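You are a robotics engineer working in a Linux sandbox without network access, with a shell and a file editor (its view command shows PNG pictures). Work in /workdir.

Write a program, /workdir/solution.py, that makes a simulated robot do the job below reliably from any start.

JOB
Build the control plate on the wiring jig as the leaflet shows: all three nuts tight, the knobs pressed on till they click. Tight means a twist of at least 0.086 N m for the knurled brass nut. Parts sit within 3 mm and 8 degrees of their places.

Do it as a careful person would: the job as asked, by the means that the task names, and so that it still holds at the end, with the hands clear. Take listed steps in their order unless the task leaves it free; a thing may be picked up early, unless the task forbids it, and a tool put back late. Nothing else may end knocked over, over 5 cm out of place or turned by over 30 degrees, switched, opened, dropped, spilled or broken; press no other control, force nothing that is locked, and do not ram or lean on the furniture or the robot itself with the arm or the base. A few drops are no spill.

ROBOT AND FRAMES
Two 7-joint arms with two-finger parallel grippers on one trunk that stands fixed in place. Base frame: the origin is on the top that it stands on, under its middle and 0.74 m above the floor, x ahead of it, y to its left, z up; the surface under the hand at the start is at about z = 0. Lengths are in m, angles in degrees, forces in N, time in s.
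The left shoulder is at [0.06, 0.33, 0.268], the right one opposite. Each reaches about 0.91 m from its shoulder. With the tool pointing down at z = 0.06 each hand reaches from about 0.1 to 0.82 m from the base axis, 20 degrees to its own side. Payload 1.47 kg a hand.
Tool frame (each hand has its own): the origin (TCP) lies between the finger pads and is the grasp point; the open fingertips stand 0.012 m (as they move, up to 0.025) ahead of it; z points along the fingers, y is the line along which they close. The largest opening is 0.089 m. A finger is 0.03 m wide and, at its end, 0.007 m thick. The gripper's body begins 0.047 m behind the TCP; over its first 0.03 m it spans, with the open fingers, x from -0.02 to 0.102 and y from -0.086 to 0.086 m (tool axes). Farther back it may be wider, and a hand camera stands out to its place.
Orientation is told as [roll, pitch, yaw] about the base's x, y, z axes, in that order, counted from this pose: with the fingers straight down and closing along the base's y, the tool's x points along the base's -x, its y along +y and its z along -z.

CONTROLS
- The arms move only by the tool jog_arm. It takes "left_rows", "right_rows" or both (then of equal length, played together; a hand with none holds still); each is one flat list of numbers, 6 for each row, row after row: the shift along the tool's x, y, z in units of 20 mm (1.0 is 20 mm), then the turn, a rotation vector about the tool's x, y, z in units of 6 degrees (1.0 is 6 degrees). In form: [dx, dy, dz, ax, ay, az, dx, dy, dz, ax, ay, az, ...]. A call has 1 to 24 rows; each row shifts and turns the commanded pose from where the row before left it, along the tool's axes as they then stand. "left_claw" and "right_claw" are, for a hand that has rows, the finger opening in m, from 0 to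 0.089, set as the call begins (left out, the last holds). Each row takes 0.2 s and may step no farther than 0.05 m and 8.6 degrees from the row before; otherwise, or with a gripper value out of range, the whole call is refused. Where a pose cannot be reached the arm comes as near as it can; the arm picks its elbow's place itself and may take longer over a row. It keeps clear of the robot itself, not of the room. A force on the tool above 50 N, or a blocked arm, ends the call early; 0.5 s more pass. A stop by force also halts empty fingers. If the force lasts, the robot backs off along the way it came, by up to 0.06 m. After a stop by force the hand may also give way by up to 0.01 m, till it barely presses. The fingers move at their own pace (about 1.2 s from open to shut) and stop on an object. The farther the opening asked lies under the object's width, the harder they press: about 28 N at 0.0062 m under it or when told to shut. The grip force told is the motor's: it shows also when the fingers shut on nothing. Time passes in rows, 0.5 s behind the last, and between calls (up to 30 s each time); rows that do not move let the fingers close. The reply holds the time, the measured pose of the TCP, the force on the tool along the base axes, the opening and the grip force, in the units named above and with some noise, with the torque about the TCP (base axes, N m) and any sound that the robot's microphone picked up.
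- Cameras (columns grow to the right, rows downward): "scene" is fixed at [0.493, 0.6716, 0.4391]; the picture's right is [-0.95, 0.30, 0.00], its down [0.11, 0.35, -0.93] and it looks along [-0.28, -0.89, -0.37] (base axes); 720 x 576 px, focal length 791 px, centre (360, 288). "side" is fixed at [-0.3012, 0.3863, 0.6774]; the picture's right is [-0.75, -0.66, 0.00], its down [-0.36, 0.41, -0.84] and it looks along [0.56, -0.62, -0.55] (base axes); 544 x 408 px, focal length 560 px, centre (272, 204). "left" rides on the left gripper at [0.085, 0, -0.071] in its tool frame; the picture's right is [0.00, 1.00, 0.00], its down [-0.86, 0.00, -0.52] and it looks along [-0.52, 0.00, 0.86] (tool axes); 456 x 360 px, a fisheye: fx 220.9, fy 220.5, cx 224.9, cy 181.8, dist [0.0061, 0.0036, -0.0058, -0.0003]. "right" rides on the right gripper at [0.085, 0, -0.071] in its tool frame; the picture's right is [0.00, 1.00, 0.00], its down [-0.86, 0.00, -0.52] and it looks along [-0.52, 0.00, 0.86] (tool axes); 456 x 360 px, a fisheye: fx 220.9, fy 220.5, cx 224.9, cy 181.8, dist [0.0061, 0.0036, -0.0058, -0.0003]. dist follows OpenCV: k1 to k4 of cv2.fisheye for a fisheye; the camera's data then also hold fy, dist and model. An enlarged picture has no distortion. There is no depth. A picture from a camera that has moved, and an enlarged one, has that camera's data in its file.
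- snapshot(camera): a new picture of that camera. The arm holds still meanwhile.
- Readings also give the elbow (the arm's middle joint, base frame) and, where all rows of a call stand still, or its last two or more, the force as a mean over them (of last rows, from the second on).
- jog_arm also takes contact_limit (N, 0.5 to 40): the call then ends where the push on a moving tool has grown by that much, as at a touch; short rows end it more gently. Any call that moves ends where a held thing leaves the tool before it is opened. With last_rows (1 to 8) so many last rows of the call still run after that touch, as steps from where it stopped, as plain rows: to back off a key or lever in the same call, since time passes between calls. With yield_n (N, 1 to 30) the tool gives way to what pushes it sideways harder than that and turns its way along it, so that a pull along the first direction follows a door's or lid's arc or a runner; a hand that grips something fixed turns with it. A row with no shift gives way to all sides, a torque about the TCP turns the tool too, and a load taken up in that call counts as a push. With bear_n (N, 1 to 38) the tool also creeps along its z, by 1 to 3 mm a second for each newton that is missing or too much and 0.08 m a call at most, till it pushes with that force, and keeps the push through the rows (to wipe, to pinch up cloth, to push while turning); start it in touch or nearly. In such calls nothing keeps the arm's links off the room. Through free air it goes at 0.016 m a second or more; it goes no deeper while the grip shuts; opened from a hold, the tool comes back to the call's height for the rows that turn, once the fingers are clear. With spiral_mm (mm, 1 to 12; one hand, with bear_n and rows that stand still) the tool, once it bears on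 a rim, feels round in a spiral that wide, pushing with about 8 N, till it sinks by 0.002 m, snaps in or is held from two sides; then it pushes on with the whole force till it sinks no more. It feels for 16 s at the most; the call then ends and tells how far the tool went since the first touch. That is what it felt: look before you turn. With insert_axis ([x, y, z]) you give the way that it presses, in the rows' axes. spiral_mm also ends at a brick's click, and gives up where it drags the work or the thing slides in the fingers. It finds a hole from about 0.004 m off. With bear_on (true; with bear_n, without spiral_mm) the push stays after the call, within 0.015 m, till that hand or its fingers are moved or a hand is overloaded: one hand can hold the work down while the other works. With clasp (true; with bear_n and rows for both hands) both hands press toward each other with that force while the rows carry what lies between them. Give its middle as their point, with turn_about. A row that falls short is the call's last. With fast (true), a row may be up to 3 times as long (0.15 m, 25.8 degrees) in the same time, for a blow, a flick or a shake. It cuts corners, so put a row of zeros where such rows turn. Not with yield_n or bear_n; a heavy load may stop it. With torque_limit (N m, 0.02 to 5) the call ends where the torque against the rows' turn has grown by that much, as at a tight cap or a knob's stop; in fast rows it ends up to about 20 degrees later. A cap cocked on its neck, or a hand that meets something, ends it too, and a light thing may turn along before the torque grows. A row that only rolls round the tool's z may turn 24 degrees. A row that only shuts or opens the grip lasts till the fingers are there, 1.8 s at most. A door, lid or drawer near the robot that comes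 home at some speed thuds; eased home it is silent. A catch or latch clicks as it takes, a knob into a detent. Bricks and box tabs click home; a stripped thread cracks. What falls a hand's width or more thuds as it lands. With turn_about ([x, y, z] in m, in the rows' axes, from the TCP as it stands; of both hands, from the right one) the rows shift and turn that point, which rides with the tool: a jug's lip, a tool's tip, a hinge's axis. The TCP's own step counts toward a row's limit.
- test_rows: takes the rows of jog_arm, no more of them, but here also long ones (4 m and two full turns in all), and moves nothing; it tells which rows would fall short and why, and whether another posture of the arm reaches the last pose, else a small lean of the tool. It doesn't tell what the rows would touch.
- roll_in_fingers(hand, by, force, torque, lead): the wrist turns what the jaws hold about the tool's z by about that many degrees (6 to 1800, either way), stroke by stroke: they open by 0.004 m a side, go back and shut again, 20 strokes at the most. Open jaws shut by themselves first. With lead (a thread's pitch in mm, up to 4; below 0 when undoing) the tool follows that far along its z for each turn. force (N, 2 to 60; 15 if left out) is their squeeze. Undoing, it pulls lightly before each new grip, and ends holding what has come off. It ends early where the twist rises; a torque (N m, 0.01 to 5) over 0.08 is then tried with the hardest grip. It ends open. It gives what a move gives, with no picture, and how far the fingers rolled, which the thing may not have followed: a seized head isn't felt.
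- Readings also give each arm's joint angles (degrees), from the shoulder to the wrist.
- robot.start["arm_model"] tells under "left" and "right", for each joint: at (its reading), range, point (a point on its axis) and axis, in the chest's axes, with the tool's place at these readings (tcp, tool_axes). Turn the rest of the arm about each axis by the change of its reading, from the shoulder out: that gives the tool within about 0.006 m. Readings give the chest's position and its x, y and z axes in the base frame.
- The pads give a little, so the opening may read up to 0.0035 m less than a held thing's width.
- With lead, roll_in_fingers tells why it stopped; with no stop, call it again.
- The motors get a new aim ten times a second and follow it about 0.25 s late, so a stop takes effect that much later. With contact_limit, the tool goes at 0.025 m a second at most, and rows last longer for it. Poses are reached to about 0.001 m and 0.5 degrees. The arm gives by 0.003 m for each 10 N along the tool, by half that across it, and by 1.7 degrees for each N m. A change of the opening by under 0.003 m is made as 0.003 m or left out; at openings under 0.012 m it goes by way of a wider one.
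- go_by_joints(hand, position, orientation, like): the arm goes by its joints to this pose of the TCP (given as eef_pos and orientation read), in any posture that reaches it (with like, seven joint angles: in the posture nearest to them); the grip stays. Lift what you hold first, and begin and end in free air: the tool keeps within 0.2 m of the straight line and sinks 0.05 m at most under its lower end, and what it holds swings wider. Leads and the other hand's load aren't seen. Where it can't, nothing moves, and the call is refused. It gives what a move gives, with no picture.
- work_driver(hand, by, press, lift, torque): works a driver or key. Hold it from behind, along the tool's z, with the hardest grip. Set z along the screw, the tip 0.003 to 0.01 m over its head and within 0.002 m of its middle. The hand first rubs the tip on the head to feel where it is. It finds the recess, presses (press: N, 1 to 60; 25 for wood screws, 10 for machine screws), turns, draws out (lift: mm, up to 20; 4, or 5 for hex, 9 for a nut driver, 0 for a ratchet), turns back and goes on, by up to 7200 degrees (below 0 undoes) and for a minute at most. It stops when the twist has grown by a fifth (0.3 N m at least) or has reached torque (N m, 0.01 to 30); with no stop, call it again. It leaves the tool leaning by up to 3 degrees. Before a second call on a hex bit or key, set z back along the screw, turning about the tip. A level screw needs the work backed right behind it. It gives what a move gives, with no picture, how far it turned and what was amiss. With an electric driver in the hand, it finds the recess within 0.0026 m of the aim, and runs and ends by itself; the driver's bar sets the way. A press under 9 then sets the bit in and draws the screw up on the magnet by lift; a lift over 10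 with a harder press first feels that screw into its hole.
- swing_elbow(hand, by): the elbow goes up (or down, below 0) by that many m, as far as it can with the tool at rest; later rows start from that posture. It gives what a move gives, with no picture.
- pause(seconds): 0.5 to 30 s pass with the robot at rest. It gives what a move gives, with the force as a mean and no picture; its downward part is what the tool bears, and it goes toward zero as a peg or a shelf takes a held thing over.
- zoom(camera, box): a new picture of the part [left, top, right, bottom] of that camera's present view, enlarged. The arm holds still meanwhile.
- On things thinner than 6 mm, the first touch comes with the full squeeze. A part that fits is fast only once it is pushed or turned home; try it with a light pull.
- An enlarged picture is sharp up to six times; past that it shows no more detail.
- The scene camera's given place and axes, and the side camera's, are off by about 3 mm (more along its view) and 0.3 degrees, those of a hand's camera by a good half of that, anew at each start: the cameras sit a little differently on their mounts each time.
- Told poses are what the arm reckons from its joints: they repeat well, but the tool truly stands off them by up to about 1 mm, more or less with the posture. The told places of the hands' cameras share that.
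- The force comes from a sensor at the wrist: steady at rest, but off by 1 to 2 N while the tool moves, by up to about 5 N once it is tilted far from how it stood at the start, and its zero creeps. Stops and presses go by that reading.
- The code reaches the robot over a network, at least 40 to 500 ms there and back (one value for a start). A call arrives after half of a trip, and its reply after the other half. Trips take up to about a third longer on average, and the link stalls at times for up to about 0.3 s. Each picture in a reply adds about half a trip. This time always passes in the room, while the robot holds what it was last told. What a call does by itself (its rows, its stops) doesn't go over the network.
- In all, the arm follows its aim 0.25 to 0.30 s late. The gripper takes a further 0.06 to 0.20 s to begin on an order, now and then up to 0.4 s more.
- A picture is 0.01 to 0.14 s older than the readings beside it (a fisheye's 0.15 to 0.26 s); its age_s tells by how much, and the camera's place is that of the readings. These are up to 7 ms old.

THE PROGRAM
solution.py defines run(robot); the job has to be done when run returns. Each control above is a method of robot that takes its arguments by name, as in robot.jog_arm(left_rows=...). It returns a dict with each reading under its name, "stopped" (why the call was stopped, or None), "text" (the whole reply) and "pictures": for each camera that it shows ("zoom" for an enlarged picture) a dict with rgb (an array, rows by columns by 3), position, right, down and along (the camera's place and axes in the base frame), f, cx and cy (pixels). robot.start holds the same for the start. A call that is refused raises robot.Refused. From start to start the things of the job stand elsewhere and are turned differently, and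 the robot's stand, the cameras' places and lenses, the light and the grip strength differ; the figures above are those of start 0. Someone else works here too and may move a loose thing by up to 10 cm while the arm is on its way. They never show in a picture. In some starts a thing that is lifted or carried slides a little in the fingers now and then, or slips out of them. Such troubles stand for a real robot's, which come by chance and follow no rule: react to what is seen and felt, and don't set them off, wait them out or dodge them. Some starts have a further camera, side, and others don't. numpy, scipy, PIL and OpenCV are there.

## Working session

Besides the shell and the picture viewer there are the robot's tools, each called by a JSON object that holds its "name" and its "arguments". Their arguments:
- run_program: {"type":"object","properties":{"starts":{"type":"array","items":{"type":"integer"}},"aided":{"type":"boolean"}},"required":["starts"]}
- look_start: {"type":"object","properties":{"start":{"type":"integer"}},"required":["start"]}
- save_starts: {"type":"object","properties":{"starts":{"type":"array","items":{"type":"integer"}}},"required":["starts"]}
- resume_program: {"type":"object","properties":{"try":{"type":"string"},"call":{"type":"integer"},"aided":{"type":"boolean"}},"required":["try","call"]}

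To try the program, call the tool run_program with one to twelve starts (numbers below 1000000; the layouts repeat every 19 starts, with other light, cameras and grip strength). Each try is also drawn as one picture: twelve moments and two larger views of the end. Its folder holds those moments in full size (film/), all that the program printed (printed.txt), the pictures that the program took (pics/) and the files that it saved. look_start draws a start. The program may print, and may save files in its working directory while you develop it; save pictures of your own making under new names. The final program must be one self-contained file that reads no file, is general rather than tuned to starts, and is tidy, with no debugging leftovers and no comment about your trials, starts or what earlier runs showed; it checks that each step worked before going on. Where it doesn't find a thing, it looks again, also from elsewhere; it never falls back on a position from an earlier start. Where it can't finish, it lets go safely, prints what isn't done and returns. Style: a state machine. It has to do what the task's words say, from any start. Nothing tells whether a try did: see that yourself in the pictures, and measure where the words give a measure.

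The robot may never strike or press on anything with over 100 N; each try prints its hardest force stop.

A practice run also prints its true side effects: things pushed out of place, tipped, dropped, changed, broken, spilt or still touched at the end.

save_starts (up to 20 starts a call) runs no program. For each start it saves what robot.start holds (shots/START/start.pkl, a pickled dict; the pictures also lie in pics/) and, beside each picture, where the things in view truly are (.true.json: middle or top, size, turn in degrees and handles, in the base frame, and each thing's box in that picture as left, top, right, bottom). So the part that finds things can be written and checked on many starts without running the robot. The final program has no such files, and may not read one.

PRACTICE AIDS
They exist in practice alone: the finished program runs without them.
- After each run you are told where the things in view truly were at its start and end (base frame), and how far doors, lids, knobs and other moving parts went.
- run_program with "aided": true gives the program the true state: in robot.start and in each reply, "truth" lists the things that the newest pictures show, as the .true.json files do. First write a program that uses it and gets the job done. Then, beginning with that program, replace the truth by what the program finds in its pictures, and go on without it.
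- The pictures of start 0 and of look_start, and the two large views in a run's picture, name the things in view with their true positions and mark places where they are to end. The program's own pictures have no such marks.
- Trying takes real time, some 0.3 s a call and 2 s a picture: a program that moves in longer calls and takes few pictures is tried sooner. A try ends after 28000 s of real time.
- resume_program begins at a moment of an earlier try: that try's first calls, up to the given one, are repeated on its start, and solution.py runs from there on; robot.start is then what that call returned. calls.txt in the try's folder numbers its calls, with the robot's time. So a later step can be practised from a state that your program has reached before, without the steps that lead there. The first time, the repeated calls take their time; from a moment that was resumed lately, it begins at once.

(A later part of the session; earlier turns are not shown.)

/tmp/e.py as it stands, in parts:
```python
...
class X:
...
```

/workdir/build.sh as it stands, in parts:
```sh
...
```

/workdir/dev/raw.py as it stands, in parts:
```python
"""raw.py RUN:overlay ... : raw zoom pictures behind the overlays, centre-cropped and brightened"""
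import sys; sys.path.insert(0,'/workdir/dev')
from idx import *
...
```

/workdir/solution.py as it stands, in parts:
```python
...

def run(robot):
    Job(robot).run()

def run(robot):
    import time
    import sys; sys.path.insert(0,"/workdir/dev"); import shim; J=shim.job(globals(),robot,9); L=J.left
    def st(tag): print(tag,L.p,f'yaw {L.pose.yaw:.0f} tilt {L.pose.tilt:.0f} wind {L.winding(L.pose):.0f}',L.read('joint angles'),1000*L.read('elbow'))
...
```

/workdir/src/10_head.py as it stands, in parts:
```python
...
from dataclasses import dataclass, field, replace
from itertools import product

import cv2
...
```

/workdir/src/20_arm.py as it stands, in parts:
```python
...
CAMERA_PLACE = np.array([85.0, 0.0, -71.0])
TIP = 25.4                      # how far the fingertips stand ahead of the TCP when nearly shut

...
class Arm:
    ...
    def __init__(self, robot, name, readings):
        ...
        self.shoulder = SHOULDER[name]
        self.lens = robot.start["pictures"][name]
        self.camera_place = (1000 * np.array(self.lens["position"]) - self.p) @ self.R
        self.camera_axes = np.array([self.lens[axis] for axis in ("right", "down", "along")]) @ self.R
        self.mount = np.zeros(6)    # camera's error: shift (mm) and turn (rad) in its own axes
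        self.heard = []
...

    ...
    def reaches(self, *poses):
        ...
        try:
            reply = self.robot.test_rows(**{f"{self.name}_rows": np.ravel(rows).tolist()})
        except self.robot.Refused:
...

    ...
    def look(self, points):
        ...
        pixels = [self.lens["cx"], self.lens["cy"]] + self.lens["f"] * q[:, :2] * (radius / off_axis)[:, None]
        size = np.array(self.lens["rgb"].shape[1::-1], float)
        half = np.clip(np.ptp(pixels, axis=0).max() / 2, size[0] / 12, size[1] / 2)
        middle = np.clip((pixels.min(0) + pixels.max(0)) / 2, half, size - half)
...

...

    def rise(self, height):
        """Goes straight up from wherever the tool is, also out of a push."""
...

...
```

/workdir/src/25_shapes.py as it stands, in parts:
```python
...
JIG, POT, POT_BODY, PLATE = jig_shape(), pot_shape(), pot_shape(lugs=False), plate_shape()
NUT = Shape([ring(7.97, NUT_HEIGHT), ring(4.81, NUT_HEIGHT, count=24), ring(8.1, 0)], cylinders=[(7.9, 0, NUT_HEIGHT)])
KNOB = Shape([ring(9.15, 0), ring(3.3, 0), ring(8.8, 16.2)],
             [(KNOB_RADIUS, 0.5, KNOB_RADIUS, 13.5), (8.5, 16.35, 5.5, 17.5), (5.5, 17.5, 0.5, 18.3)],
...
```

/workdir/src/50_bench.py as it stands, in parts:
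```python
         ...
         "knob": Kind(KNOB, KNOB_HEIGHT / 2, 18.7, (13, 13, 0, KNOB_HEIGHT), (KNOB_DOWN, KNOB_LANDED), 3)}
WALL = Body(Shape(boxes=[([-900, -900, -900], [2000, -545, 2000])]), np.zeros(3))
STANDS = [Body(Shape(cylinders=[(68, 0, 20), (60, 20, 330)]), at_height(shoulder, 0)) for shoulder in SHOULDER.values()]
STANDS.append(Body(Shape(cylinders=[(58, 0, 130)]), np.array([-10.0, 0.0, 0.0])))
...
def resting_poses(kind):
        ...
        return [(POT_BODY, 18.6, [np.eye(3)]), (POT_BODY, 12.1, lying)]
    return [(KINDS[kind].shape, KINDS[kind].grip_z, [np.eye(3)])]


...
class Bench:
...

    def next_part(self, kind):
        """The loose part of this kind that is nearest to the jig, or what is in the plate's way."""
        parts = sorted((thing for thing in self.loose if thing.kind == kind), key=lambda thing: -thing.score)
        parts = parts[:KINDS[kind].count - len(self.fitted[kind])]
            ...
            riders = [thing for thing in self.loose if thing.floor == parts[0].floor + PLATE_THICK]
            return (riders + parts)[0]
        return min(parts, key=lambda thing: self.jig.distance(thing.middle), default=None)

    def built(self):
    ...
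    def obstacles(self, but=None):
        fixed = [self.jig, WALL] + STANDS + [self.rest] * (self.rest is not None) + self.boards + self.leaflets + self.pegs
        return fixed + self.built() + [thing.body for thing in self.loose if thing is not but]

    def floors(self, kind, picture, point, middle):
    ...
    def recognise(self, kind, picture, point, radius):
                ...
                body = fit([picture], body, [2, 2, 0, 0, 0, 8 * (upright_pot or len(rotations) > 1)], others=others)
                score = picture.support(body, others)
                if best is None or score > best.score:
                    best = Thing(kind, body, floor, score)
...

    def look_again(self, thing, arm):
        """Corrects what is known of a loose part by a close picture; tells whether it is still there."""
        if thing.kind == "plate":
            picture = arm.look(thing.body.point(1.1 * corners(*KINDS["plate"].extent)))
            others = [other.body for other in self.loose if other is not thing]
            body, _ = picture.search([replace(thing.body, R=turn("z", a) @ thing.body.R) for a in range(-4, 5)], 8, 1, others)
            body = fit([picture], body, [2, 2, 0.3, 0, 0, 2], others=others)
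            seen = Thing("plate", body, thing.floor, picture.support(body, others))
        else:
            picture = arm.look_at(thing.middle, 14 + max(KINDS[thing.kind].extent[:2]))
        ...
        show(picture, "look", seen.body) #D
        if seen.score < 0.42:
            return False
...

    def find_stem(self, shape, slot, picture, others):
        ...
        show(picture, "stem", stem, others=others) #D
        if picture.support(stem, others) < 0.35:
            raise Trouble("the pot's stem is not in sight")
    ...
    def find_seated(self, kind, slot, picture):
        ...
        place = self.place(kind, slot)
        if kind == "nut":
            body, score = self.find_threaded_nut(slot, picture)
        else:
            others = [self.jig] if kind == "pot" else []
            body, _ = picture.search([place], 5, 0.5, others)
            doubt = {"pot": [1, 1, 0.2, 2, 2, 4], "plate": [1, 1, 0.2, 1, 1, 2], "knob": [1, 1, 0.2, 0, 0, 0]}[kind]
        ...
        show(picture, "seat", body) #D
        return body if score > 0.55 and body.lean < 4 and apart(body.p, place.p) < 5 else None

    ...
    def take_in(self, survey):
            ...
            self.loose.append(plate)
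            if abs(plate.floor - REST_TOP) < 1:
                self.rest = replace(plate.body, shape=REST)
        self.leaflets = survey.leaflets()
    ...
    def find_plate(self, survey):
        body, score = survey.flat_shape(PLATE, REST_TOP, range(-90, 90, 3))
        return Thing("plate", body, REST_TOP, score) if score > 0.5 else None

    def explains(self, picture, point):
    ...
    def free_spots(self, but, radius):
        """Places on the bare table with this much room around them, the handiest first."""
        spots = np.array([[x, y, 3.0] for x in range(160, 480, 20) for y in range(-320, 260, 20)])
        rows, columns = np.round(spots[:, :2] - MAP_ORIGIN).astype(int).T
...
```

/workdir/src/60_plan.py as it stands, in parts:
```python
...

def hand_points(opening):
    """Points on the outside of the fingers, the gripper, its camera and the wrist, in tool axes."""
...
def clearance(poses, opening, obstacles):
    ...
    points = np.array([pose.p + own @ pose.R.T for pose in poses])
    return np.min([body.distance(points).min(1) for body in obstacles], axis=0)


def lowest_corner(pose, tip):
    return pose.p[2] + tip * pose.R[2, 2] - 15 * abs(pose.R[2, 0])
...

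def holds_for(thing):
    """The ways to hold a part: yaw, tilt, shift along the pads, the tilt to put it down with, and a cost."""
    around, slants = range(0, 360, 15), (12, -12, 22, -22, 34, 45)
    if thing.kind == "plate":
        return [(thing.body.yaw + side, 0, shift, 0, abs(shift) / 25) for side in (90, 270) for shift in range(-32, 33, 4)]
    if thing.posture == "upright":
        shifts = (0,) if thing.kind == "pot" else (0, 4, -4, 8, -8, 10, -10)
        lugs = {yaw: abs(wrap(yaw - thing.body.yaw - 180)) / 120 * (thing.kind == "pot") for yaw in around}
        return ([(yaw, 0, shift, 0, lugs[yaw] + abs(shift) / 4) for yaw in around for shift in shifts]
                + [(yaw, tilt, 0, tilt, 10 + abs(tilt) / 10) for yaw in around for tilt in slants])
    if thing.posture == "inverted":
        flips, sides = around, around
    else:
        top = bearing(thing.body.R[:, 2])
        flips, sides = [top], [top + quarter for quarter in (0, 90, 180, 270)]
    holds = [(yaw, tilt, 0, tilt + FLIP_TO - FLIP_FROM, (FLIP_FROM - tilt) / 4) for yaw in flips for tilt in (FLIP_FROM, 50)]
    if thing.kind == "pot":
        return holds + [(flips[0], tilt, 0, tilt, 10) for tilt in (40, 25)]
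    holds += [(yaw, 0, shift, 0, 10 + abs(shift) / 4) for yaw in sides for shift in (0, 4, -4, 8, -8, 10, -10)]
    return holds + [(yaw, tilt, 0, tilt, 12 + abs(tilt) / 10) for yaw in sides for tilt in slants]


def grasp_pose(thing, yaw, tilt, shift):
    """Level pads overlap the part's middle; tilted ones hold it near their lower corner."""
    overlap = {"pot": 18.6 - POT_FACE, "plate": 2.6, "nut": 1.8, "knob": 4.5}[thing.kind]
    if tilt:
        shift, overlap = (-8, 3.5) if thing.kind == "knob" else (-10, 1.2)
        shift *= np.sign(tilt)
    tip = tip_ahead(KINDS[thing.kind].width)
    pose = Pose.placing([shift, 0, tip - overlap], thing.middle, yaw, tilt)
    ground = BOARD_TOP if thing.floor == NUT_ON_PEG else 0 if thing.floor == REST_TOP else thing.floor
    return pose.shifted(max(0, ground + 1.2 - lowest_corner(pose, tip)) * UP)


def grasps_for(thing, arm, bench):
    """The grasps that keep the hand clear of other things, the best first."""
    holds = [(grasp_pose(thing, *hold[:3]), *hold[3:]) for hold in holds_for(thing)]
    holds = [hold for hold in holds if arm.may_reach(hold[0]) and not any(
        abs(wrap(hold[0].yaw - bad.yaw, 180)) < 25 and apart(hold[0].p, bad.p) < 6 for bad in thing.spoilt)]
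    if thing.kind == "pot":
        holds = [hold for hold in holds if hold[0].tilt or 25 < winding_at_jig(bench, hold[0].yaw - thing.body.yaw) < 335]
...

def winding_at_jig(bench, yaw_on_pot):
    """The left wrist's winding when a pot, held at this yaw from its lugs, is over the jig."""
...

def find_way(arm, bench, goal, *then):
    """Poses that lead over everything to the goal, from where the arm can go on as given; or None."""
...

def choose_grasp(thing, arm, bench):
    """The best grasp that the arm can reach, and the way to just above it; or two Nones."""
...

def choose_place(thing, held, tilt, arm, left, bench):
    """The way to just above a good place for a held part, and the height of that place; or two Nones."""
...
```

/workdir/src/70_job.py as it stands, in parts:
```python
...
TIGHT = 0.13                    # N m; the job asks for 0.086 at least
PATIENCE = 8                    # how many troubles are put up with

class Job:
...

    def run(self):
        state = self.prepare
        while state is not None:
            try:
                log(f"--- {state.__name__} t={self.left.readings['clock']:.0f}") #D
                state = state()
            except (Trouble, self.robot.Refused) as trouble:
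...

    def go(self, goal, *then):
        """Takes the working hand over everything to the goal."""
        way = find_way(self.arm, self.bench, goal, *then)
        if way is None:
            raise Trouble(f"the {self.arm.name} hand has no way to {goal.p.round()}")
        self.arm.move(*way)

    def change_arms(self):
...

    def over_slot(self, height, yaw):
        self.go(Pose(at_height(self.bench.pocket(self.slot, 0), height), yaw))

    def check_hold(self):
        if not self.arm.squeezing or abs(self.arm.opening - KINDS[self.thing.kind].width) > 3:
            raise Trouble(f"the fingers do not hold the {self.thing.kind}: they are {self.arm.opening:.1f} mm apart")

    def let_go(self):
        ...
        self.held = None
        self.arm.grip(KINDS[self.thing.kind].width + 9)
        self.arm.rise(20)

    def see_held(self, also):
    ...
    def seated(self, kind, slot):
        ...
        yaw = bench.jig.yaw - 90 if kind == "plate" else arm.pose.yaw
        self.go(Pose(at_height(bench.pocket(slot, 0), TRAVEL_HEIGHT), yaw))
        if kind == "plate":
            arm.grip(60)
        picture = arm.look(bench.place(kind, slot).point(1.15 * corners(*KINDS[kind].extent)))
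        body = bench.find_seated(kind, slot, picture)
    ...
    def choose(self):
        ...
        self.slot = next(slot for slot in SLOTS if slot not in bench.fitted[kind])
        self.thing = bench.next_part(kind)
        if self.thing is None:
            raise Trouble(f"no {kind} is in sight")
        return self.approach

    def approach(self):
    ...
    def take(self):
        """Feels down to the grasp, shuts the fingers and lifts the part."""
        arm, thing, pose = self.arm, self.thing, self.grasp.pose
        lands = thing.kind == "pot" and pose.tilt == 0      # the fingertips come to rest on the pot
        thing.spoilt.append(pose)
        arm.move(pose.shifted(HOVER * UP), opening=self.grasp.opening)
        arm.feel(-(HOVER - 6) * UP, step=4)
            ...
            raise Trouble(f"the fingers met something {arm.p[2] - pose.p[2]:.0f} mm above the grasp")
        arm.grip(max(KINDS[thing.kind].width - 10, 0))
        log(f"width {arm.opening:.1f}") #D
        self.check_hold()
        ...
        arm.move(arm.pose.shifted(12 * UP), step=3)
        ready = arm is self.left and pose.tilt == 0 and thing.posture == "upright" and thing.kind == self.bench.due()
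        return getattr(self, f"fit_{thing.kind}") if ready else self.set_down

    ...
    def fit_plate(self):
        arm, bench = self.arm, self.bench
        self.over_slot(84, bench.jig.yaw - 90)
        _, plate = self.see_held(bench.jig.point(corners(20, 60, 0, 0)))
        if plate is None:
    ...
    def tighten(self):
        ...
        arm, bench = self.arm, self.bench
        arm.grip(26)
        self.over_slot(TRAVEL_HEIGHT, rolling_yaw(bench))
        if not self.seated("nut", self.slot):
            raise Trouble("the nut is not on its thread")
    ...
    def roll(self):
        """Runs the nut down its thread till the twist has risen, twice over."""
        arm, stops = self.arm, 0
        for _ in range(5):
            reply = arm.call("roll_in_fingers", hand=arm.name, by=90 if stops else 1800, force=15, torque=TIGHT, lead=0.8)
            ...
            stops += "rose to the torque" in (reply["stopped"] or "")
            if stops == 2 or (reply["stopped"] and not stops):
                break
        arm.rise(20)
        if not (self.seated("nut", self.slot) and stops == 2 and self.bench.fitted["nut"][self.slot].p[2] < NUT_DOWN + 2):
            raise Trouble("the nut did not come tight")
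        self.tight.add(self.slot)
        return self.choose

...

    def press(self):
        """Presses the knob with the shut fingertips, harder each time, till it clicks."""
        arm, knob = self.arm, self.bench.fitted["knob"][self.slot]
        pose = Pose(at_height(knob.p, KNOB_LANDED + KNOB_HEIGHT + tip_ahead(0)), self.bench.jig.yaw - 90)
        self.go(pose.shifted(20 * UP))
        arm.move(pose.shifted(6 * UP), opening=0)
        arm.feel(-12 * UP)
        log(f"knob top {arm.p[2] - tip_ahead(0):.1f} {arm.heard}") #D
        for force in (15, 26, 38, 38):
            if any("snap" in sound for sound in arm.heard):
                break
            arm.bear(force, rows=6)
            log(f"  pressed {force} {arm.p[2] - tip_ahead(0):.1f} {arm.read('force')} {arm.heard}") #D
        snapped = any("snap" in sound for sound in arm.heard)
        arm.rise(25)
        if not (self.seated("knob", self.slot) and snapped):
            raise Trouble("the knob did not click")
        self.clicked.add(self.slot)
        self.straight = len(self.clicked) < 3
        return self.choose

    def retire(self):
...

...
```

```bash
cd /workdir
cat > dev/snap.py <<'EOF'
"""Snapshots of the Job for resume_program (development only)."""
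import pickle,gzip,glob
class P(pickle.Pickler):
    def persistent_id(s,o):
        if o is s.robot: return 'robot'
        return s.names.get(id(o))
class U(pickle.Unpickler):
    def persistent_load(s,n): return s.robot if n=='robot' else s.G[n]
def save(G,job,state):
    pics=job.left.readings.pop('pictures',None); survey,job.last_survey=job.last_survey,None
    with gzip.open(f"state_{job.left.readings['clock']:07.1f}.pkl",'wb',1) as f:
        p=P(f); p.robot=job.robot; p.names={id(v):k for k,v in G.items() if (isinstance(v,type) and v.__module__==G['__name__']) or isinstance(v,(G['Shape'],G['Body']))}
        p.dump((job,state))
    job.last_survey=survey
def load(G,robot,f):
    u=U(gzip.open(f)); u.G=G; u.robot=robot; job,state=u.load()
    if robot is not None: job.left.readings.update({k:v for k,v in robot.start.items() if k!='pictures'})
    return job,state
def find(run,t):
    return min(glob.glob(f'/workdir/runs/{run}/state_*.pkl'),key=lambda f:abs(float(f.split('state_')[1][:-4])-t))
EOF
cat > dev/rs.py <<'EOF'
"""rs.py RUN TIME [exp.py] : builds a solution.py that goes on from the snapshot nearest to that time"""
import sys,os; sys.path.insert(0,'/workdir/dev'); import snap
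f=snap.find(sys.argv[1],float(sys.argv[2])); t=float(f.split('state_')[1][:-4])
calls=[l.split() for l in open(f'/workdir/runs/{sys.argv[1]}/calls.txt') if l[0].isdigit()]
n=min((c for c in calls if c[3] not in('zoom','test_rows')),key=lambda c:abs(float(c[1])-t))
body=open(sys.argv[3]).read() if len(sys.argv)>3 else 'def go_on(job,state): job.run(getattr(job,state))\n'
open('/workdir/exp/resume.py','w').write(f'\n\n{body}\ndef run(robot):\n    go_on(*snap.load(globals(),robot,{f!r}))\n')
os.system('/workdir/build.sh exp/resume.py'); print('snapshot',t,'call',n)
EOF
cat >> src/15_debug.py <<'EOF'
import sys; sys.path.insert(0, "/workdir/dev"); import snap #D
EOF
python3 - <<'EOF'
def sub(p,*pairs):
    s=open(p).read()
    for a,b in pairs:
        assert s.count(a)==1,(p,a,s.count(a)); s=s.replace(a,b)
    open(p,'w').write(s)
def between(p,a,b,new):
    s=open(p).read(); i=s.index(a); j=s.index(b,i) if b else len(s); open(p,'w').write(s[:i]+new+s[j:])
open('/workdir/dev/ed.py','w').write('''def sub(p,*pairs):
    p='/workdir/src/'+p; s=open(p).read()
    for a,b in pairs:
        assert s.count(a)==1,(p,a,s.count(a)); s=s.replace(a,b)
    open(p,'w').write(s)
def between(p,a,b,new):
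    p='/workdir/src/'+p; s=open(p).read(); i=s.index(a); j=s.index(b,i) if b else len(s); open(p,'w').write(s[:i]+new+s[j:])
''')
sub('src/10_head.py',('from itertools import product\n','from functools import lru_cache\nfrom itertools import product\n'))
sub('src/20_arm.py',
('''        self.lens = robot.start["pictures"][name]
        self.camera_place = (1000 * np.array(self.lens["position"]) - self.p) @ self.R
        self.camera_axes = np.array([self.lens[axis] for axis in ("right", "down", "along")]) @ self.R
''','''        camera = robot.start["pictures"][name]
        self.lens = {key: camera[key] for key in ("f", "cx", "cy", "dist")}
        self.view_size = np.array(camera["rgb"].shape[1::-1], float)
        self.camera_place = (1000 * np.array(camera["position"]) - self.p) @ self.R
        self.camera_axes = np.array([camera[axis] for axis in ("right", "down", "along")]) @ self.R
'''),
('''        size = np.array(self.lens["rgb"].shape[1::-1], float)
''','''        size = self.view_size
'''),
('''TIP = 25.4    ''','''GIVE = np.array([0.15, 0.15, 0.3])      # mm by which the arm yields to a newton, across and along the fingers
TIP = 25.4    '''),
('''    def rise(self, height):''','''    def push(self, forces, done):
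        """From a touch, presses straight down with each force in turn till done() holds, and lets off again.

        Each step also steers out the sideways force that comes of the arm's give.
        """
        touch = self.pose
        for force in forces:
            if done():
                break
            miss = force * UP - self.read("force")
            stop = self.jog(self.rows(self.path([self.pose.shifted(-np.clip(GIVE * miss, -2, 2))], 2)) + [np.zeros(6)] * 2)
            log(f"  pushed {force} {self.p - touch.p} aim {self.aim[0] - touch.p} {self.read('force')} {self.heard} {stop}") #D
            if stop:
                break
        self.jog(self.rows(self.path([touch.shifted(3 * UP)], 4)) + [np.zeros(6)])

    def rise(self, height):'''))
sub('src/25_shapes.py',
('''NUT = Shape([ring(7.97, NUT_HEIGHT), ring(4.81, NUT_HEIGHT, count=24), ring(8.1, 0)], cylinders=[(7.9, 0, NUT_HEIGHT)])
''','''NUT = Shape([ring(7.97, NUT_HEIGHT), ring(4.81, NUT_HEIGHT, count=24), ring(8.1, 0), ring(4.81, 0, count=24)],
            cylinders=[(7.9, 0, NUT_HEIGHT)])
'''))
sub('src/50_bench.py',
('''STANDS = [Body(''','''BEYOND = Body(Shape(boxes=[([150, 300, 0], [2000, 2000, 60]), ([450, 250, 0], [2000, 2000, 300])]), np.zeros(3))
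STANDS = [Body('''),
('''WALL = Body(''','''
# What the hands keep off unseen: the wall, the part of the table that isn't surveyed, and the robot's own stands.
WALL = Body('''),
('''    return [(KINDS[kind].shape, KINDS[kind].grip_z, [np.eye(3)])]
''','''    if kind == "nut":
        return [(NUT, NUT_HEIGHT / 2, [np.eye(3)]), (NUT, 8.1, lying)]
    return [(PLATE, PLATE_THICK / 2, [np.eye(3)])]
'''),
('''        fixed = [self.jig, WALL] + STANDS + [self.rest] * (self.rest is not None) + self.boards + self.leaflets + self.pegs
        return fixed + self.built() + [thing.body for thing in self.loose if thing is not but]
''','''        fixed = [self.jig, WALL, BEYOND] + STANDS + self.boards + self.leaflets + self.pegs + self.built()
        return fixed + [self.rest] * (self.rest is not None) + [thing.body for thing in self.loose if thing is not but]
'''),
('''                score = picture.support(body, others)
                if best is None''','''                score = picture.support(body, others) - 0.1 * (1 - body.R[2, 2]) ** 2 / 4
                if best is None'''),
('''        if seen.score < 0.42:''','''        if seen.score < 0.55:'''),
('''        if picture.support(stem, others) < 0.35:''','''        if picture.support(stem, others) < 0.55:'''),
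('''            others = [self.jig] if kind == "pot" else []
''','''            others = {"pot": [self.jig], "plate": [body for body in self.built() if body.shape is not PLATE]}.get(kind, [])
'''),
('''        return body if score > 0.55 and''','''        return body if score > 0.58 and'''),
('''            picture = arm.look(thing.body.point(1.1 * corners(*KINDS["plate"].extent)))
            others = [other.body for other in self.loose if other is not thing]
            body, _ = picture.search([replace(thing.body, R=turn("z", a) @ thing.body.R) for a in range(-4, 5)], 8, 1, others)
            body = fit([picture], body, [2, 2, 0.3, 0, 0, 2], others=others)
            seen = Thing("plate", body, thing.floor, picture.support(body, others))
''','''            picture = arm.look(thing.body.point(1.15 * corners(*KINDS["plate"].extent)))
            seen = self.recognise_plate(picture, thing)
'''),
('''    def look_again(self, thing, arm):''','''    def recognise_plate(self, picture, thing):
        """The plate near where it was thought to be; off its rest it may lie at any height and aslant."""
        others, was = [other.body for other in self.loose if other is not thing], thing.body
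        body, _ = picture.search([replace(was, R=turn("z", a) @ was.R) for a in range(-4, 5)], 8, 1, others)
        body = fit([picture], body, [2, 2, 0.3, 0, 0, 2], others=others)
        if thing.floor == REST_TOP and picture.support(body, others) > 0.7:
            return Thing("plate", body, REST_TOP, picture.support(body, others))
        guesses = [Body(PLATE, picture.along_ray(was.p, z), turn("z", was.yaw) @ turn("xy", (pitch, roll)))
                   for z, pitch, roll in product(range(0, 50, 4), range(-15, 16, 3), range(-30, 31, 15))]
        body = fit([picture], picture.search(guesses, 5, 1.5, others)[0], [3, 3, 5, 8, 8, 3], reach=3, others=others)
        return Thing("plate", body, 0.0, picture.support(body, others))

    def look_again(self, thing, arm):'''),
('''        body, score = survey.flat_shape(PLATE, REST_TOP, range(-90, 90, 3))
        return Thing("plate", body, REST_TOP, score) if score > 0.5 else None
''','''        best = None
        for floor in (REST_TOP, 0.0, 30.0):
            body, score = survey.flat_shape(PLATE, floor, range(-90, 90, 3))
            if score > (0.45 if best is None else best.score + 0.03):
                best = Thing("plate", body, floor, score)
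            if score > 0.85:
                break
        return best
'''),
('''            if abs(plate.floor - REST_TOP) < 1:
''','''            if plate.floor == REST_TOP and (self.rest is None or plate.score > 0.85):
'''),
('''    def next_part(self, kind):
        """The loose part of this kind that is nearest to the jig, or what is in the plate's way."""
''','''    def candidates(self, kind):
        """The loose parts of this kind that were seen best, or what is in the plate's way."""
'''),
('''            return (riders + parts)[0]
        return min(parts, key=lambda thing: self.jig.distance(thing.middle), default=None)
''','''            return riders or parts
        return parts
'''),
('''range(160, 480, 20) for y in range(-320, 260, 20)])''','''range(160, 460, 20) for y in range(-320, 200, 20)])'''),
)
between('src/60_plan.py','def hand_points','def lowest_corner','''@lru_cache
def hand_points(opening):
    """Points on the outside of the fingers, the gripper, its camera and the wrist, in tool axes."""
    tip, points = tip_ahead(opening), []
    for side, up in product((-1, 1), (0, 5, 10, 16, 23, 32, 42)):
        inner, link = opening / 2, np.interp(up, [0, 25, 45], [7, 13, 20])
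        points += [[x, side * (inner + y), tip - up] for x in (-15, -10, -5, 0, 5, 10, 15) for y in (0, 7)]
        points += [[x, side * (inner + link), tip - up] for x in (-8, 0, 8)]
    points += product((-27, 0, 27), (-68, -34, 0, 34, 68), (-42,))
    points += product((-38, 0, 38), (-52, 0, 52), (-100, -150))
    points += product((-60,), (-20, 20), (-82, -128))
    points += product((66, 104), (-18, 18), (-56, -94))
    rings = [ring(radius, z, count=20)[:, :3] for radius, z in ((60, -170), (110, -200), (126, -247), (110, -295))]
    return np.concatenate([np.array(points, float)] + rings)


def clearance(poses, openings, obstacles):
    """For each pose, how far the hand stays from the obstacles."""
    openings = np.broadcast_to(np.ceil(openings), len(poses))
    points = np.array([pose.p + hand_points(opening) @ pose.R.T for pose, opening in zip(poses, openings)])
    gaps = np.full(len(poses), 50.0)
    for body in obstacles:
        near = body.distance(np.array([pose.p for pose in poses])) < 110 + 400 * (body.shape not in SMALL_SHAPES)
        if near.any():
            gaps[near] = np.minimum(gaps[near], body.distance(points[near]).min(1))
    return gaps


''')
EOF
grep -n "SMALL" -r src | head
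```

```text
src/60_plan.py:32:        near = body.distance(np.array([pose.p for pose in poses])) < 110 + 400 * (body.shape not in SMALL_SHAPES)
```

```bash
cd /workdir; cat > /tmp/e.py <<'EOF'
import sys; sys.path.insert(0,'/workdir/dev'); from ed import *
between('60_plan.py','    gaps = np.full(len(poses), 50.0)','def lowest_corner','''    return np.min([body.distance(points).min(1) for body in obstacles], axis=0)


''')
sub('50_bench.py',('''                score = picture.support(body, others) - 0.1 * (1 - body.R[2, 2]) ** 2 / 4
''','''                score = picture.support(body, others) - 0.08 * (body.lean > 135)    # upside down is rare
'''))
between('60_plan.py','def holds_for','def winding_at_jig','''def holds_for(thing):
    """The ways to hold a part: yaw, tilt, shift along the pads, the tilt to put it down with, and a cost."""
    around, slants, shifts = range(0, 360, 15), (12, -12, 22, -22, 34, 45), (0, 4, -4, 8, -8, 10, -10, 12, -12)
    if thing.kind == "plate":
        return [(thing.body.yaw + side, 0, shift, 0, abs(shift) / 25) for side in (90, 270) for shift in range(-48, 49, 4)]
    if thing.posture == "upright":
        shifts = (0,) if thing.kind == "pot" else shifts
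        lugs = {yaw: abs(wrap(yaw - thing.body.yaw - 180)) / 120 * (thing.kind == "pot") for yaw in around}
        return ([(yaw, 0, shift, 0, lugs[yaw] + abs(shift) / 4) for yaw in around for shift in shifts]
                + [(yaw, tilt, 0, tilt, 10 + abs(tilt) / 10) for yaw in around for tilt in slants])
    top = bearing(thing.body.R[:, 2])
    flips = around if thing.posture == "inverted" else [top]
    holds = [(yaw, tilt, 0, tilt + FLIP_TO - FLIP_FROM, (FLIP_FROM - tilt) / 4) for yaw in flips for tilt in (FLIP_FROM, 50)]
    if thing.kind == "pot":
        return holds + [(top, 0, 12, 0, 10), (top + 180, 0, -12, 0, 10)] + [(top, tilt, 0, tilt, 12) for tilt in (40, 25)]
    for yaw in top + np.array(around):
        skew = max(0, span(thing, yaw) - KINDS[thing.kind].width)
        holds += [(yaw, 0, shift, 0, 10 + skew + abs(shift) / 4) for shift in shifts]
        holds += [(yaw, tilt, 0, tilt, 12 + skew + abs(tilt) / 10) for tilt in slants]
    return holds


def span(thing, yaw):
    """How wide a part is between jaws at this yaw."""
    kind = KINDS[thing.kind]
    if thing.posture != "lying" or thing.kind == "pot":
        return kind.width
    skew = np.radians(yaw - bearing(thing.body.R[:, 2]))
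    return kind.width * abs(np.cos(skew)) + 2 * kind.grip_z * abs(np.sin(skew))


def grasp_pose(thing, yaw, tilt, shift):
    """Level pads overlap the part's middle; tilted ones hold it near their lower corner."""
    overlap = {"pot": 18.6 - POT_FACE, "plate": 2.6, "nut": 1.8, "knob": 4.5}[thing.kind]
    if tilt:
        shift, overlap = (-8, 3.5) if thing.kind == "knob" else (-10, 1.2)
        shift *= np.sign(tilt)
    if thing.kind == "plate":
        overlap += (abs(shift) + 17) * np.sin(np.radians(thing.body.lean))
    tip = tip_ahead(KINDS[thing.kind].width)
    pose = Pose.placing([shift, 0, tip - overlap], thing.middle, yaw, tilt)
    ground = BOARD_TOP if thing.floor == NUT_ON_PEG else 0 if thing.floor == REST_TOP else thing.floor
    return pose.shifted(max(0, ground + 1.2 - lowest_corner(pose, tip)) * UP)


def grasps_for(thing, arm, bench):
    """The grasps that keep the hand clear of other things, the best first."""
    holds = [(grasp_pose(thing, *hold[:3]), *hold[3:]) for hold in holds_for(thing)]
    holds = [hold for hold in holds if arm.may_reach(hold[0]) and not any(
        abs(wrap(hold[0].yaw - bad.yaw, 180)) < 25 and apart(hold[0].p, bad.p) < 6 for bad in thing.spoilt)]
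    if thing.kind == "pot" and thing.posture == "upright":
        holds = [hold for hold in holds if hold[0].tilt or 25 < winding_at_jig(bench, hold[0].yaw - thing.body.yaw) < 335]
    if not holds:
        return []
    grasps, here, poses = [], arm.winding(arm.pose), [hold[0] for hold in holds]
    for play, penalty in ((10, 0), (5, 2)):
        openings = [span(thing, pose.yaw) + play for pose in poses]
        gaps = clearance(poses, openings, bench.obstacles(thing))
        for (pose, then_tilt, cost), opening, gap in zip(holds, openings, gaps):
            winding = arm.winding(pose)
            awkward = max(0, abs(winding - 180) - 110) / 40 + abs(winding - here) / 400
            if gap > 0.7:
                grasps.append(Grasp(pose, opening, cost + penalty + awkward + 1.5 * max(0, 5 - gap), then_tilt))
    return sorted(grasps, key=lambda grasp: grasp.cost)


''')
between('60_plan.py','def find_way','def choose_grasp','''def routes(arm, here, goal, lowest):
    """Ways over everything, each from above the one pose to above the other; the plainest first."""
    for height, detour in product((lowest, TRAVEL_HEIGHT + 70), (None, "turned", "upright")):
        ends = [pose.at_height(max(pose.p[2], height)) for pose in (here, goal)]
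        hubs = [hub_pose(arm, pose.p[2], arm.winding(pose)) for pose in ends if detour]
        if detour == "turned":      # to and from the hub, the hand stays turned as it is at the ends
            hubs = [replace(hub_pose(arm, hub.p[2], arm.winding(hub) + wrap(pose.yaw - hub.yaw)), tilt=min(pose.tilt, 25))
                    for hub, pose in zip(hubs, ends)]
        yield [ends[0], *hubs, ends[1]]


def find_way(arm, bench, goal, *then, lowest=TRAVEL_HEIGHT):
    """Poses that lead over everything to the goal, from where the arm can go on as given; or None."""
    here, obstacles = arm.pose, bench.obstacles()
    if apart(here.p, goal.p) < 15 and abs(arm.winding(goal) - arm.winding(here)) < 20 and abs(here.tilt - goal.tilt) < 2:
        return [goal] if not then or arm.reaches(goal, *then) else None
    for way in routes(arm, here, goal, lowest):
        steps = [step for step in arm.path(way, 40, 20) if step.p[2] >= min(way[0].p[2], way[-1].p[2])]
        margin = min(10.0, 0.9 * clearance([way[0], way[-1]], 30, obstacles).min())
        if clearance(steps, 30, obstacles).min() > margin and arm.reaches(*way, goal, *then):
            return way + [goal]
    return None


''')
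between('60_plan.py','def choose_place',None,'''def placings(thing, held, tilt, arm, bench):
    """Poses that put a held part on a free place, each with the part as it then comes to rest."""
    kind = KINDS[thing.kind]
    if thing.kind == "plate":
        places = [(bench.rest.p, [bench.rest.yaw + 90, bench.rest.yaw + 270])]
    else:
        places = [(spot, range(0, 360, 30)) for spot in bench.free_spots(thing, np.hypot(*kind.extent[:2]) + 12)[:8]]
    for spot, yaws in places:
        for yaw in sorted(yaws, key=lambda yaw: abs(arm.winding(Pose(spot, yaw)) - 180)):
            pose = Pose.placing(held.point([0, 0, kind.grip_z]), spot, yaw, tilt)
            body = Body(held.shape, pose.p + pose.R @ held.p, pose.R @ held.R)
            pose = pose.shifted((spot[2] - body.lowest()) * UP)
            if arm.may_reach(pose) and clearance([pose], kind.width + 9, bench.obstacles())[0] > (0.5 if spot[2] else 6):
                yield pose, Thing(thing.kind, comes_to_rest(thing.kind, body, spot[2]), spot[2])


def choose_place(thing, held, tilt, arm, left, bench):
    """The way to just above a place where the left hand can take the held part well, and that place's height."""
    second_best = []
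    for pose, then in placings(thing, held, tilt, arm, bench):
        cost = grasp_cost(then, left, bench)
        way = find_way(arm, bench, pose.shifted(LANDING * UP), pose) if cost < 2 else None
        if way is not None:
            return way, then.floor
        if cost >= 2:
            second_best.append((cost, pose, then.floor))
    for _, pose, floor in sorted(second_best, key=lambda option: option[0]):
        way = find_way(arm, bench, pose.shifted(LANDING * UP), pose)
        if way is not None:
            return way, floor
    raise Trouble(f"there is no place to put the {thing.kind}")


def grasp_cost(thing, arm, bench):
    return min((grasp.cost for grasp in grasps_for(thing, arm, bench)), default=100)
''')
sub('70_job.py',
('''    def run(self):
        state = self.prepare
''','''    def run(self, state=None):
        state = state or self.prepare
'''),
('''                log(f"--- {state.__name__} t={self.left.readings['clock']:.0f}") #D
''','''                log(f"--- {state.__name__} t={self.left.readings['clock']:.0f} {self.arm.read('joint angles').round().astype(int)[[2, 4, 5]]}") #D
                if state.__name__ in ("choose", "recover"): snap.save(globals(), self, state.__name__) #D
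'''),
('''    def go(self, goal, *then):
        """Takes the working hand over everything to the goal."""
        way = find_way(self.arm, self.bench, goal, *then)
        if way is None:
            raise Trouble(f"the {self.arm.name} hand has no way to {goal.p.round()}")
        self.arm.move(*way)
''','''    def go(self, goal, opening=None, lowest=TRAVEL_HEIGHT):
        """Takes the working hand over everything to the goal."""
        way = find_way(self.arm, self.bench, goal, lowest=lowest)
        if way is None:
            raise Trouble(f"the {self.arm.name} hand has no way to {goal.p.round()}")
        self.arm.move(*way, opening=opening)
'''),
('''    def over_slot(self, height, yaw):
        self.go(Pose(at_height(self.bench.pocket(self.slot, 0), height), yaw))

    def check_hold(self):
        if not self.arm.squeezing or abs(self.arm.opening - KINDS[self.thing.kind].width) > 3:
''','''    def over_slot(self, height, yaw, **options):
        self.go(Pose(at_height(self.bench.pocket(self.slot, 0), height), yaw), **options)

    def check_hold(self):
        """Skewed jaws may turn a part square as they shut, so its width is known only within limits."""
        widths = (span(self.thing, self.grasp.pose.yaw), KINDS[self.thing.kind].width)
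        if not (self.arm.squeezing and min(widths) - 3 < self.arm.opening < max(widths) + 3):
'''),
('''        self.arm.grip(KINDS[self.thing.kind].width + 9)
        self.arm.rise(20)
''','''        self.arm.grip(self.arm.opening + 9)
        self.arm.rise(20)
'''),
('''        self.go(Pose(at_height(bench.pocket(slot, 0), TRAVEL_HEIGHT), yaw))
        if kind == "plate":
            arm.grip(60)
''','''        self.go(Pose(at_height(bench.pocket(slot, 0), TRAVEL_HEIGHT), yaw))
        if arm.opening < KINDS[kind].width + 7:
            arm.grip(KINDS[kind].width + 10)
'''),
('''        self.thing = bench.next_part(kind)
        if self.thing is None:
            raise Trouble(f"no {kind} is in sight")
        return self.approach
''','''        parts = bench.candidates(kind)
        if not parts:
            raise Trouble(f"no {kind} is in sight")
        self.thing = min(parts, key=lambda part: grasp_cost(part, self.left, bench) + apart(part.middle, bench.jig.p) / 40)
        return self.approach
'''),
('''        lands = thing.kind == "pot" and pose.tilt == 0      # the fingertips come to rest on the pot
''','''        straight = pose.tilt == 0 and thing.posture == "upright"
        lands = straight and (thing.kind == "pot" or thing.kind == "plate" and thing.floor != REST_TOP)
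'''),
('''        """Feels down to the grasp, shuts the fingers and lifts the part."""
''','''        """Feels down to the grasp, shuts the fingers and lifts the part.

        The fingertips come to rest on a pot's face, and on what a plate lies on if that isn't its rest.
        """
'''),
('''        arm.grip(max(KINDS[thing.kind].width - 10, 0))
''','''        arm.grip(max(min(span(thing, pose.yaw), KINDS[thing.kind].width) - 10, 0))
'''),
('''        ready = arm is self.left and pose.tilt == 0 and thing.posture == "upright" and thing.kind == self.bench.due()
''','''        ready = arm is self.left and straight and thing.kind == self.bench.due()
'''),
('''        if way is None:
            raise Trouble(f"there is no place to put the {thing.kind}")
''',''),
('''        self.over_slot(84, bench.jig.yaw - 90)
''','''        self.over_slot(84, bench.jig.yaw - 90, lowest=84)
'''),
('''            if stops == 2 or (reply["stopped"] and not stops):
                break
''','''            if stops == 2 or (reply["stopped"] and not stops):
                break
            thread_left = max(0, thread_left - 0.8 * reply["fingers rolled"] / 360)
            too_high = arm.p[2] - TIP - self.bench.pocket(self.slot, NUT_DOWN + 1 + thread_left)[2]
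            if too_high > 0.8:
                arm.feel(-too_high * UP)
'''),
('''        arm, stops = self.arm, 0
''','''        arm, stops, thread_left = self.arm, 0, NUT_LANDED - NUT_DOWN
'''),
('''        arm.grip(26)
        self.over_slot(TRAVEL_HEIGHT, rolling_yaw(bench))
''','''        arm.grip(KINDS["nut"].width + 10)
        self.over_slot(TRAVEL_HEIGHT, rolling_yaw(bench))
'''),
)
between('70_job.py','    def press(self):','    def retire','''    def press(self):
        """Presses the knob with the shut fingertips, harder and harder, till it clicks."""
        arm, knob = self.arm, self.bench.fitted["knob"][self.slot]
        pose = Pose(at_height(knob.p, KNOB_LANDED + KNOB_HEIGHT + tip_ahead(0)), self.bench.jig.yaw - 90)

        def snapped():
            return any("snap" in sound for sound in arm.heard)

        self.go(pose.shifted(20 * UP), opening=0)
        arm.settle(pose.shifted(6 * UP), within=0.6)
        if not arm.feel(-11 * UP):
            self.bench.fitted["knob"].pop(self.slot)
            raise Trouble("the fingertips missed the knob")
        was_down = arm.p[2] < pose.p[2] - 0.8 * (KNOB_LANDED - KNOB_DOWN)
        log(f"knob top {arm.p[2] - tip_ahead(0):.1f} {arm.heard}") #D
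        arm.push([*range(8, 40, 4), 40, 40, 40], snapped)
        arm.rise(22)
        if not (self.seated("knob", self.slot) and (snapped() or was_down)):
            raise Trouble("the knob did not click")
        arm.heard.clear()
        self.clicked.add(self.slot)
        self.straight = len(self.clicked) < 3
        return self.choose

''')
EOF
python3 /tmp/e.py; sed -i 's/^PATIENCE = 8 /PATIENCE = 12/' src/70_job.py; ./build.sh; python3 dev/lint.py; grep -h "^rolled" runs/022_start0/log.txt | head -2
```

```text
undefined []
once ['fit_knob', 'fit_nut', 'fit_plate', 'fit_pot']
attrs set()
long [994, 1381, 1496, 1639]
rolled 1180.0 at [ 0.   0.6 57.4] yaw -74 None
rolled 900.0 at [-1.6  1.8 55.9] yaw -74 None
```

```bash
cd /workdir/dev; cat > mc.py <<'EOF'
from off import *
import time
class A(S.Arm):
    def __init__(s): s.name='left'; s.shoulder=S.SHOULDER['left']
    pose=S.Pose(np.array([300,0,108.]),120)
B=S.Bench(); B.jig=S.Body(S.JIG,np.array([255,-69,22.]),S.turn('z',180)); B.rest=S.Body(S.REST,np.array([346,-90,14.1]),S.turn('z',-2))
B.boards=[S.Body(S.Shape(boxes=[([-74,-55,0],[74,55,14])]),np.array([323,-301,0.]),S.turn('z',28))]
B.leaflets=[S.Body(S.Shape(boxes=[([0,-222,-200],[150,222,305])]),np.array([450,-21,0.]),S.turn('y',25))]
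for k in S.SLOTS: B.fitted['pot'][k]=B.place('pot',k)
B.fitted['plate'][0]=B.place('plate',0)
rng=np.random.default_rng(0); arm=A()
def thing(kind,x,y,lean,yaw):
    b=S.Body(S.KINDS[kind].shape,np.zeros(3),S.turn('z',yaw)@S.turn('y',lean)); b.p=np.array([x,y,9.])-b.R[:,2]*S.KINDS[kind].grip_z
    return S.Thing(kind,S.comes_to_rest(kind,b,0),0)
g=S.grasps_for(thing('knob',306,-67.7,90,-155),arm,B); print(len(g),g[:1])
for kind,lean in (('knob',0),('knob',90),('nut',0),('pot',0),('pot',90)):
    bad=[];n=0;t=time.time()
    while n<120:
        x,y=rng.uniform(180,450),rng.uniform(-260,60); T=thing(kind,x,y,lean,rng.uniform(0,360))
        pts=T.body.point(np.concatenate([S.ring(r,z)[:,:3] for r,*e in T.body.shape.cylinders for z in e]))
        d=min(o.distance(pts).min() for o in B.obstacles())
        if not 0.1<d<20: continue
        n+=1
        if not S.grasps_for(T,arm,B): bad.append((round(x),round(y)))
    print(kind,lean,len(bad),'of',n,bad[:14],round((time.time()-t)/n,2))
EOF
python3 mc.py
```

```text
26 [Grasp(pose=Pose(p=array([313.88, -66.31,  30.32]), yaw=np.float64(190.0), tilt=0), opening=np.float64(27.721555763450947), cost=np.float64(23.02527080401159), then_tilt=0)]
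knob 0 2 of 120 [(326, -118), (320, -123)] 0.26
knob 90 3 of 120 [(314, -121), (304, -10), (303, -57)] 0.25
nut 0 6 of 120 [(322, -122), (301, -120), (304, -54), (327, -125), (303, -49), (304, -22)] 0.26
pot 0 0 of 120 [] 0.11
pot 90 27 of 120 [(323, -208), (297, 37), (408, -52), (306, -20), (364, -14), (437, -110), (431, 27), (409, -231), (205, -205), (438, -36), (429, 7), (399, -235), (206, 37), (425, 56)] 0.01
```

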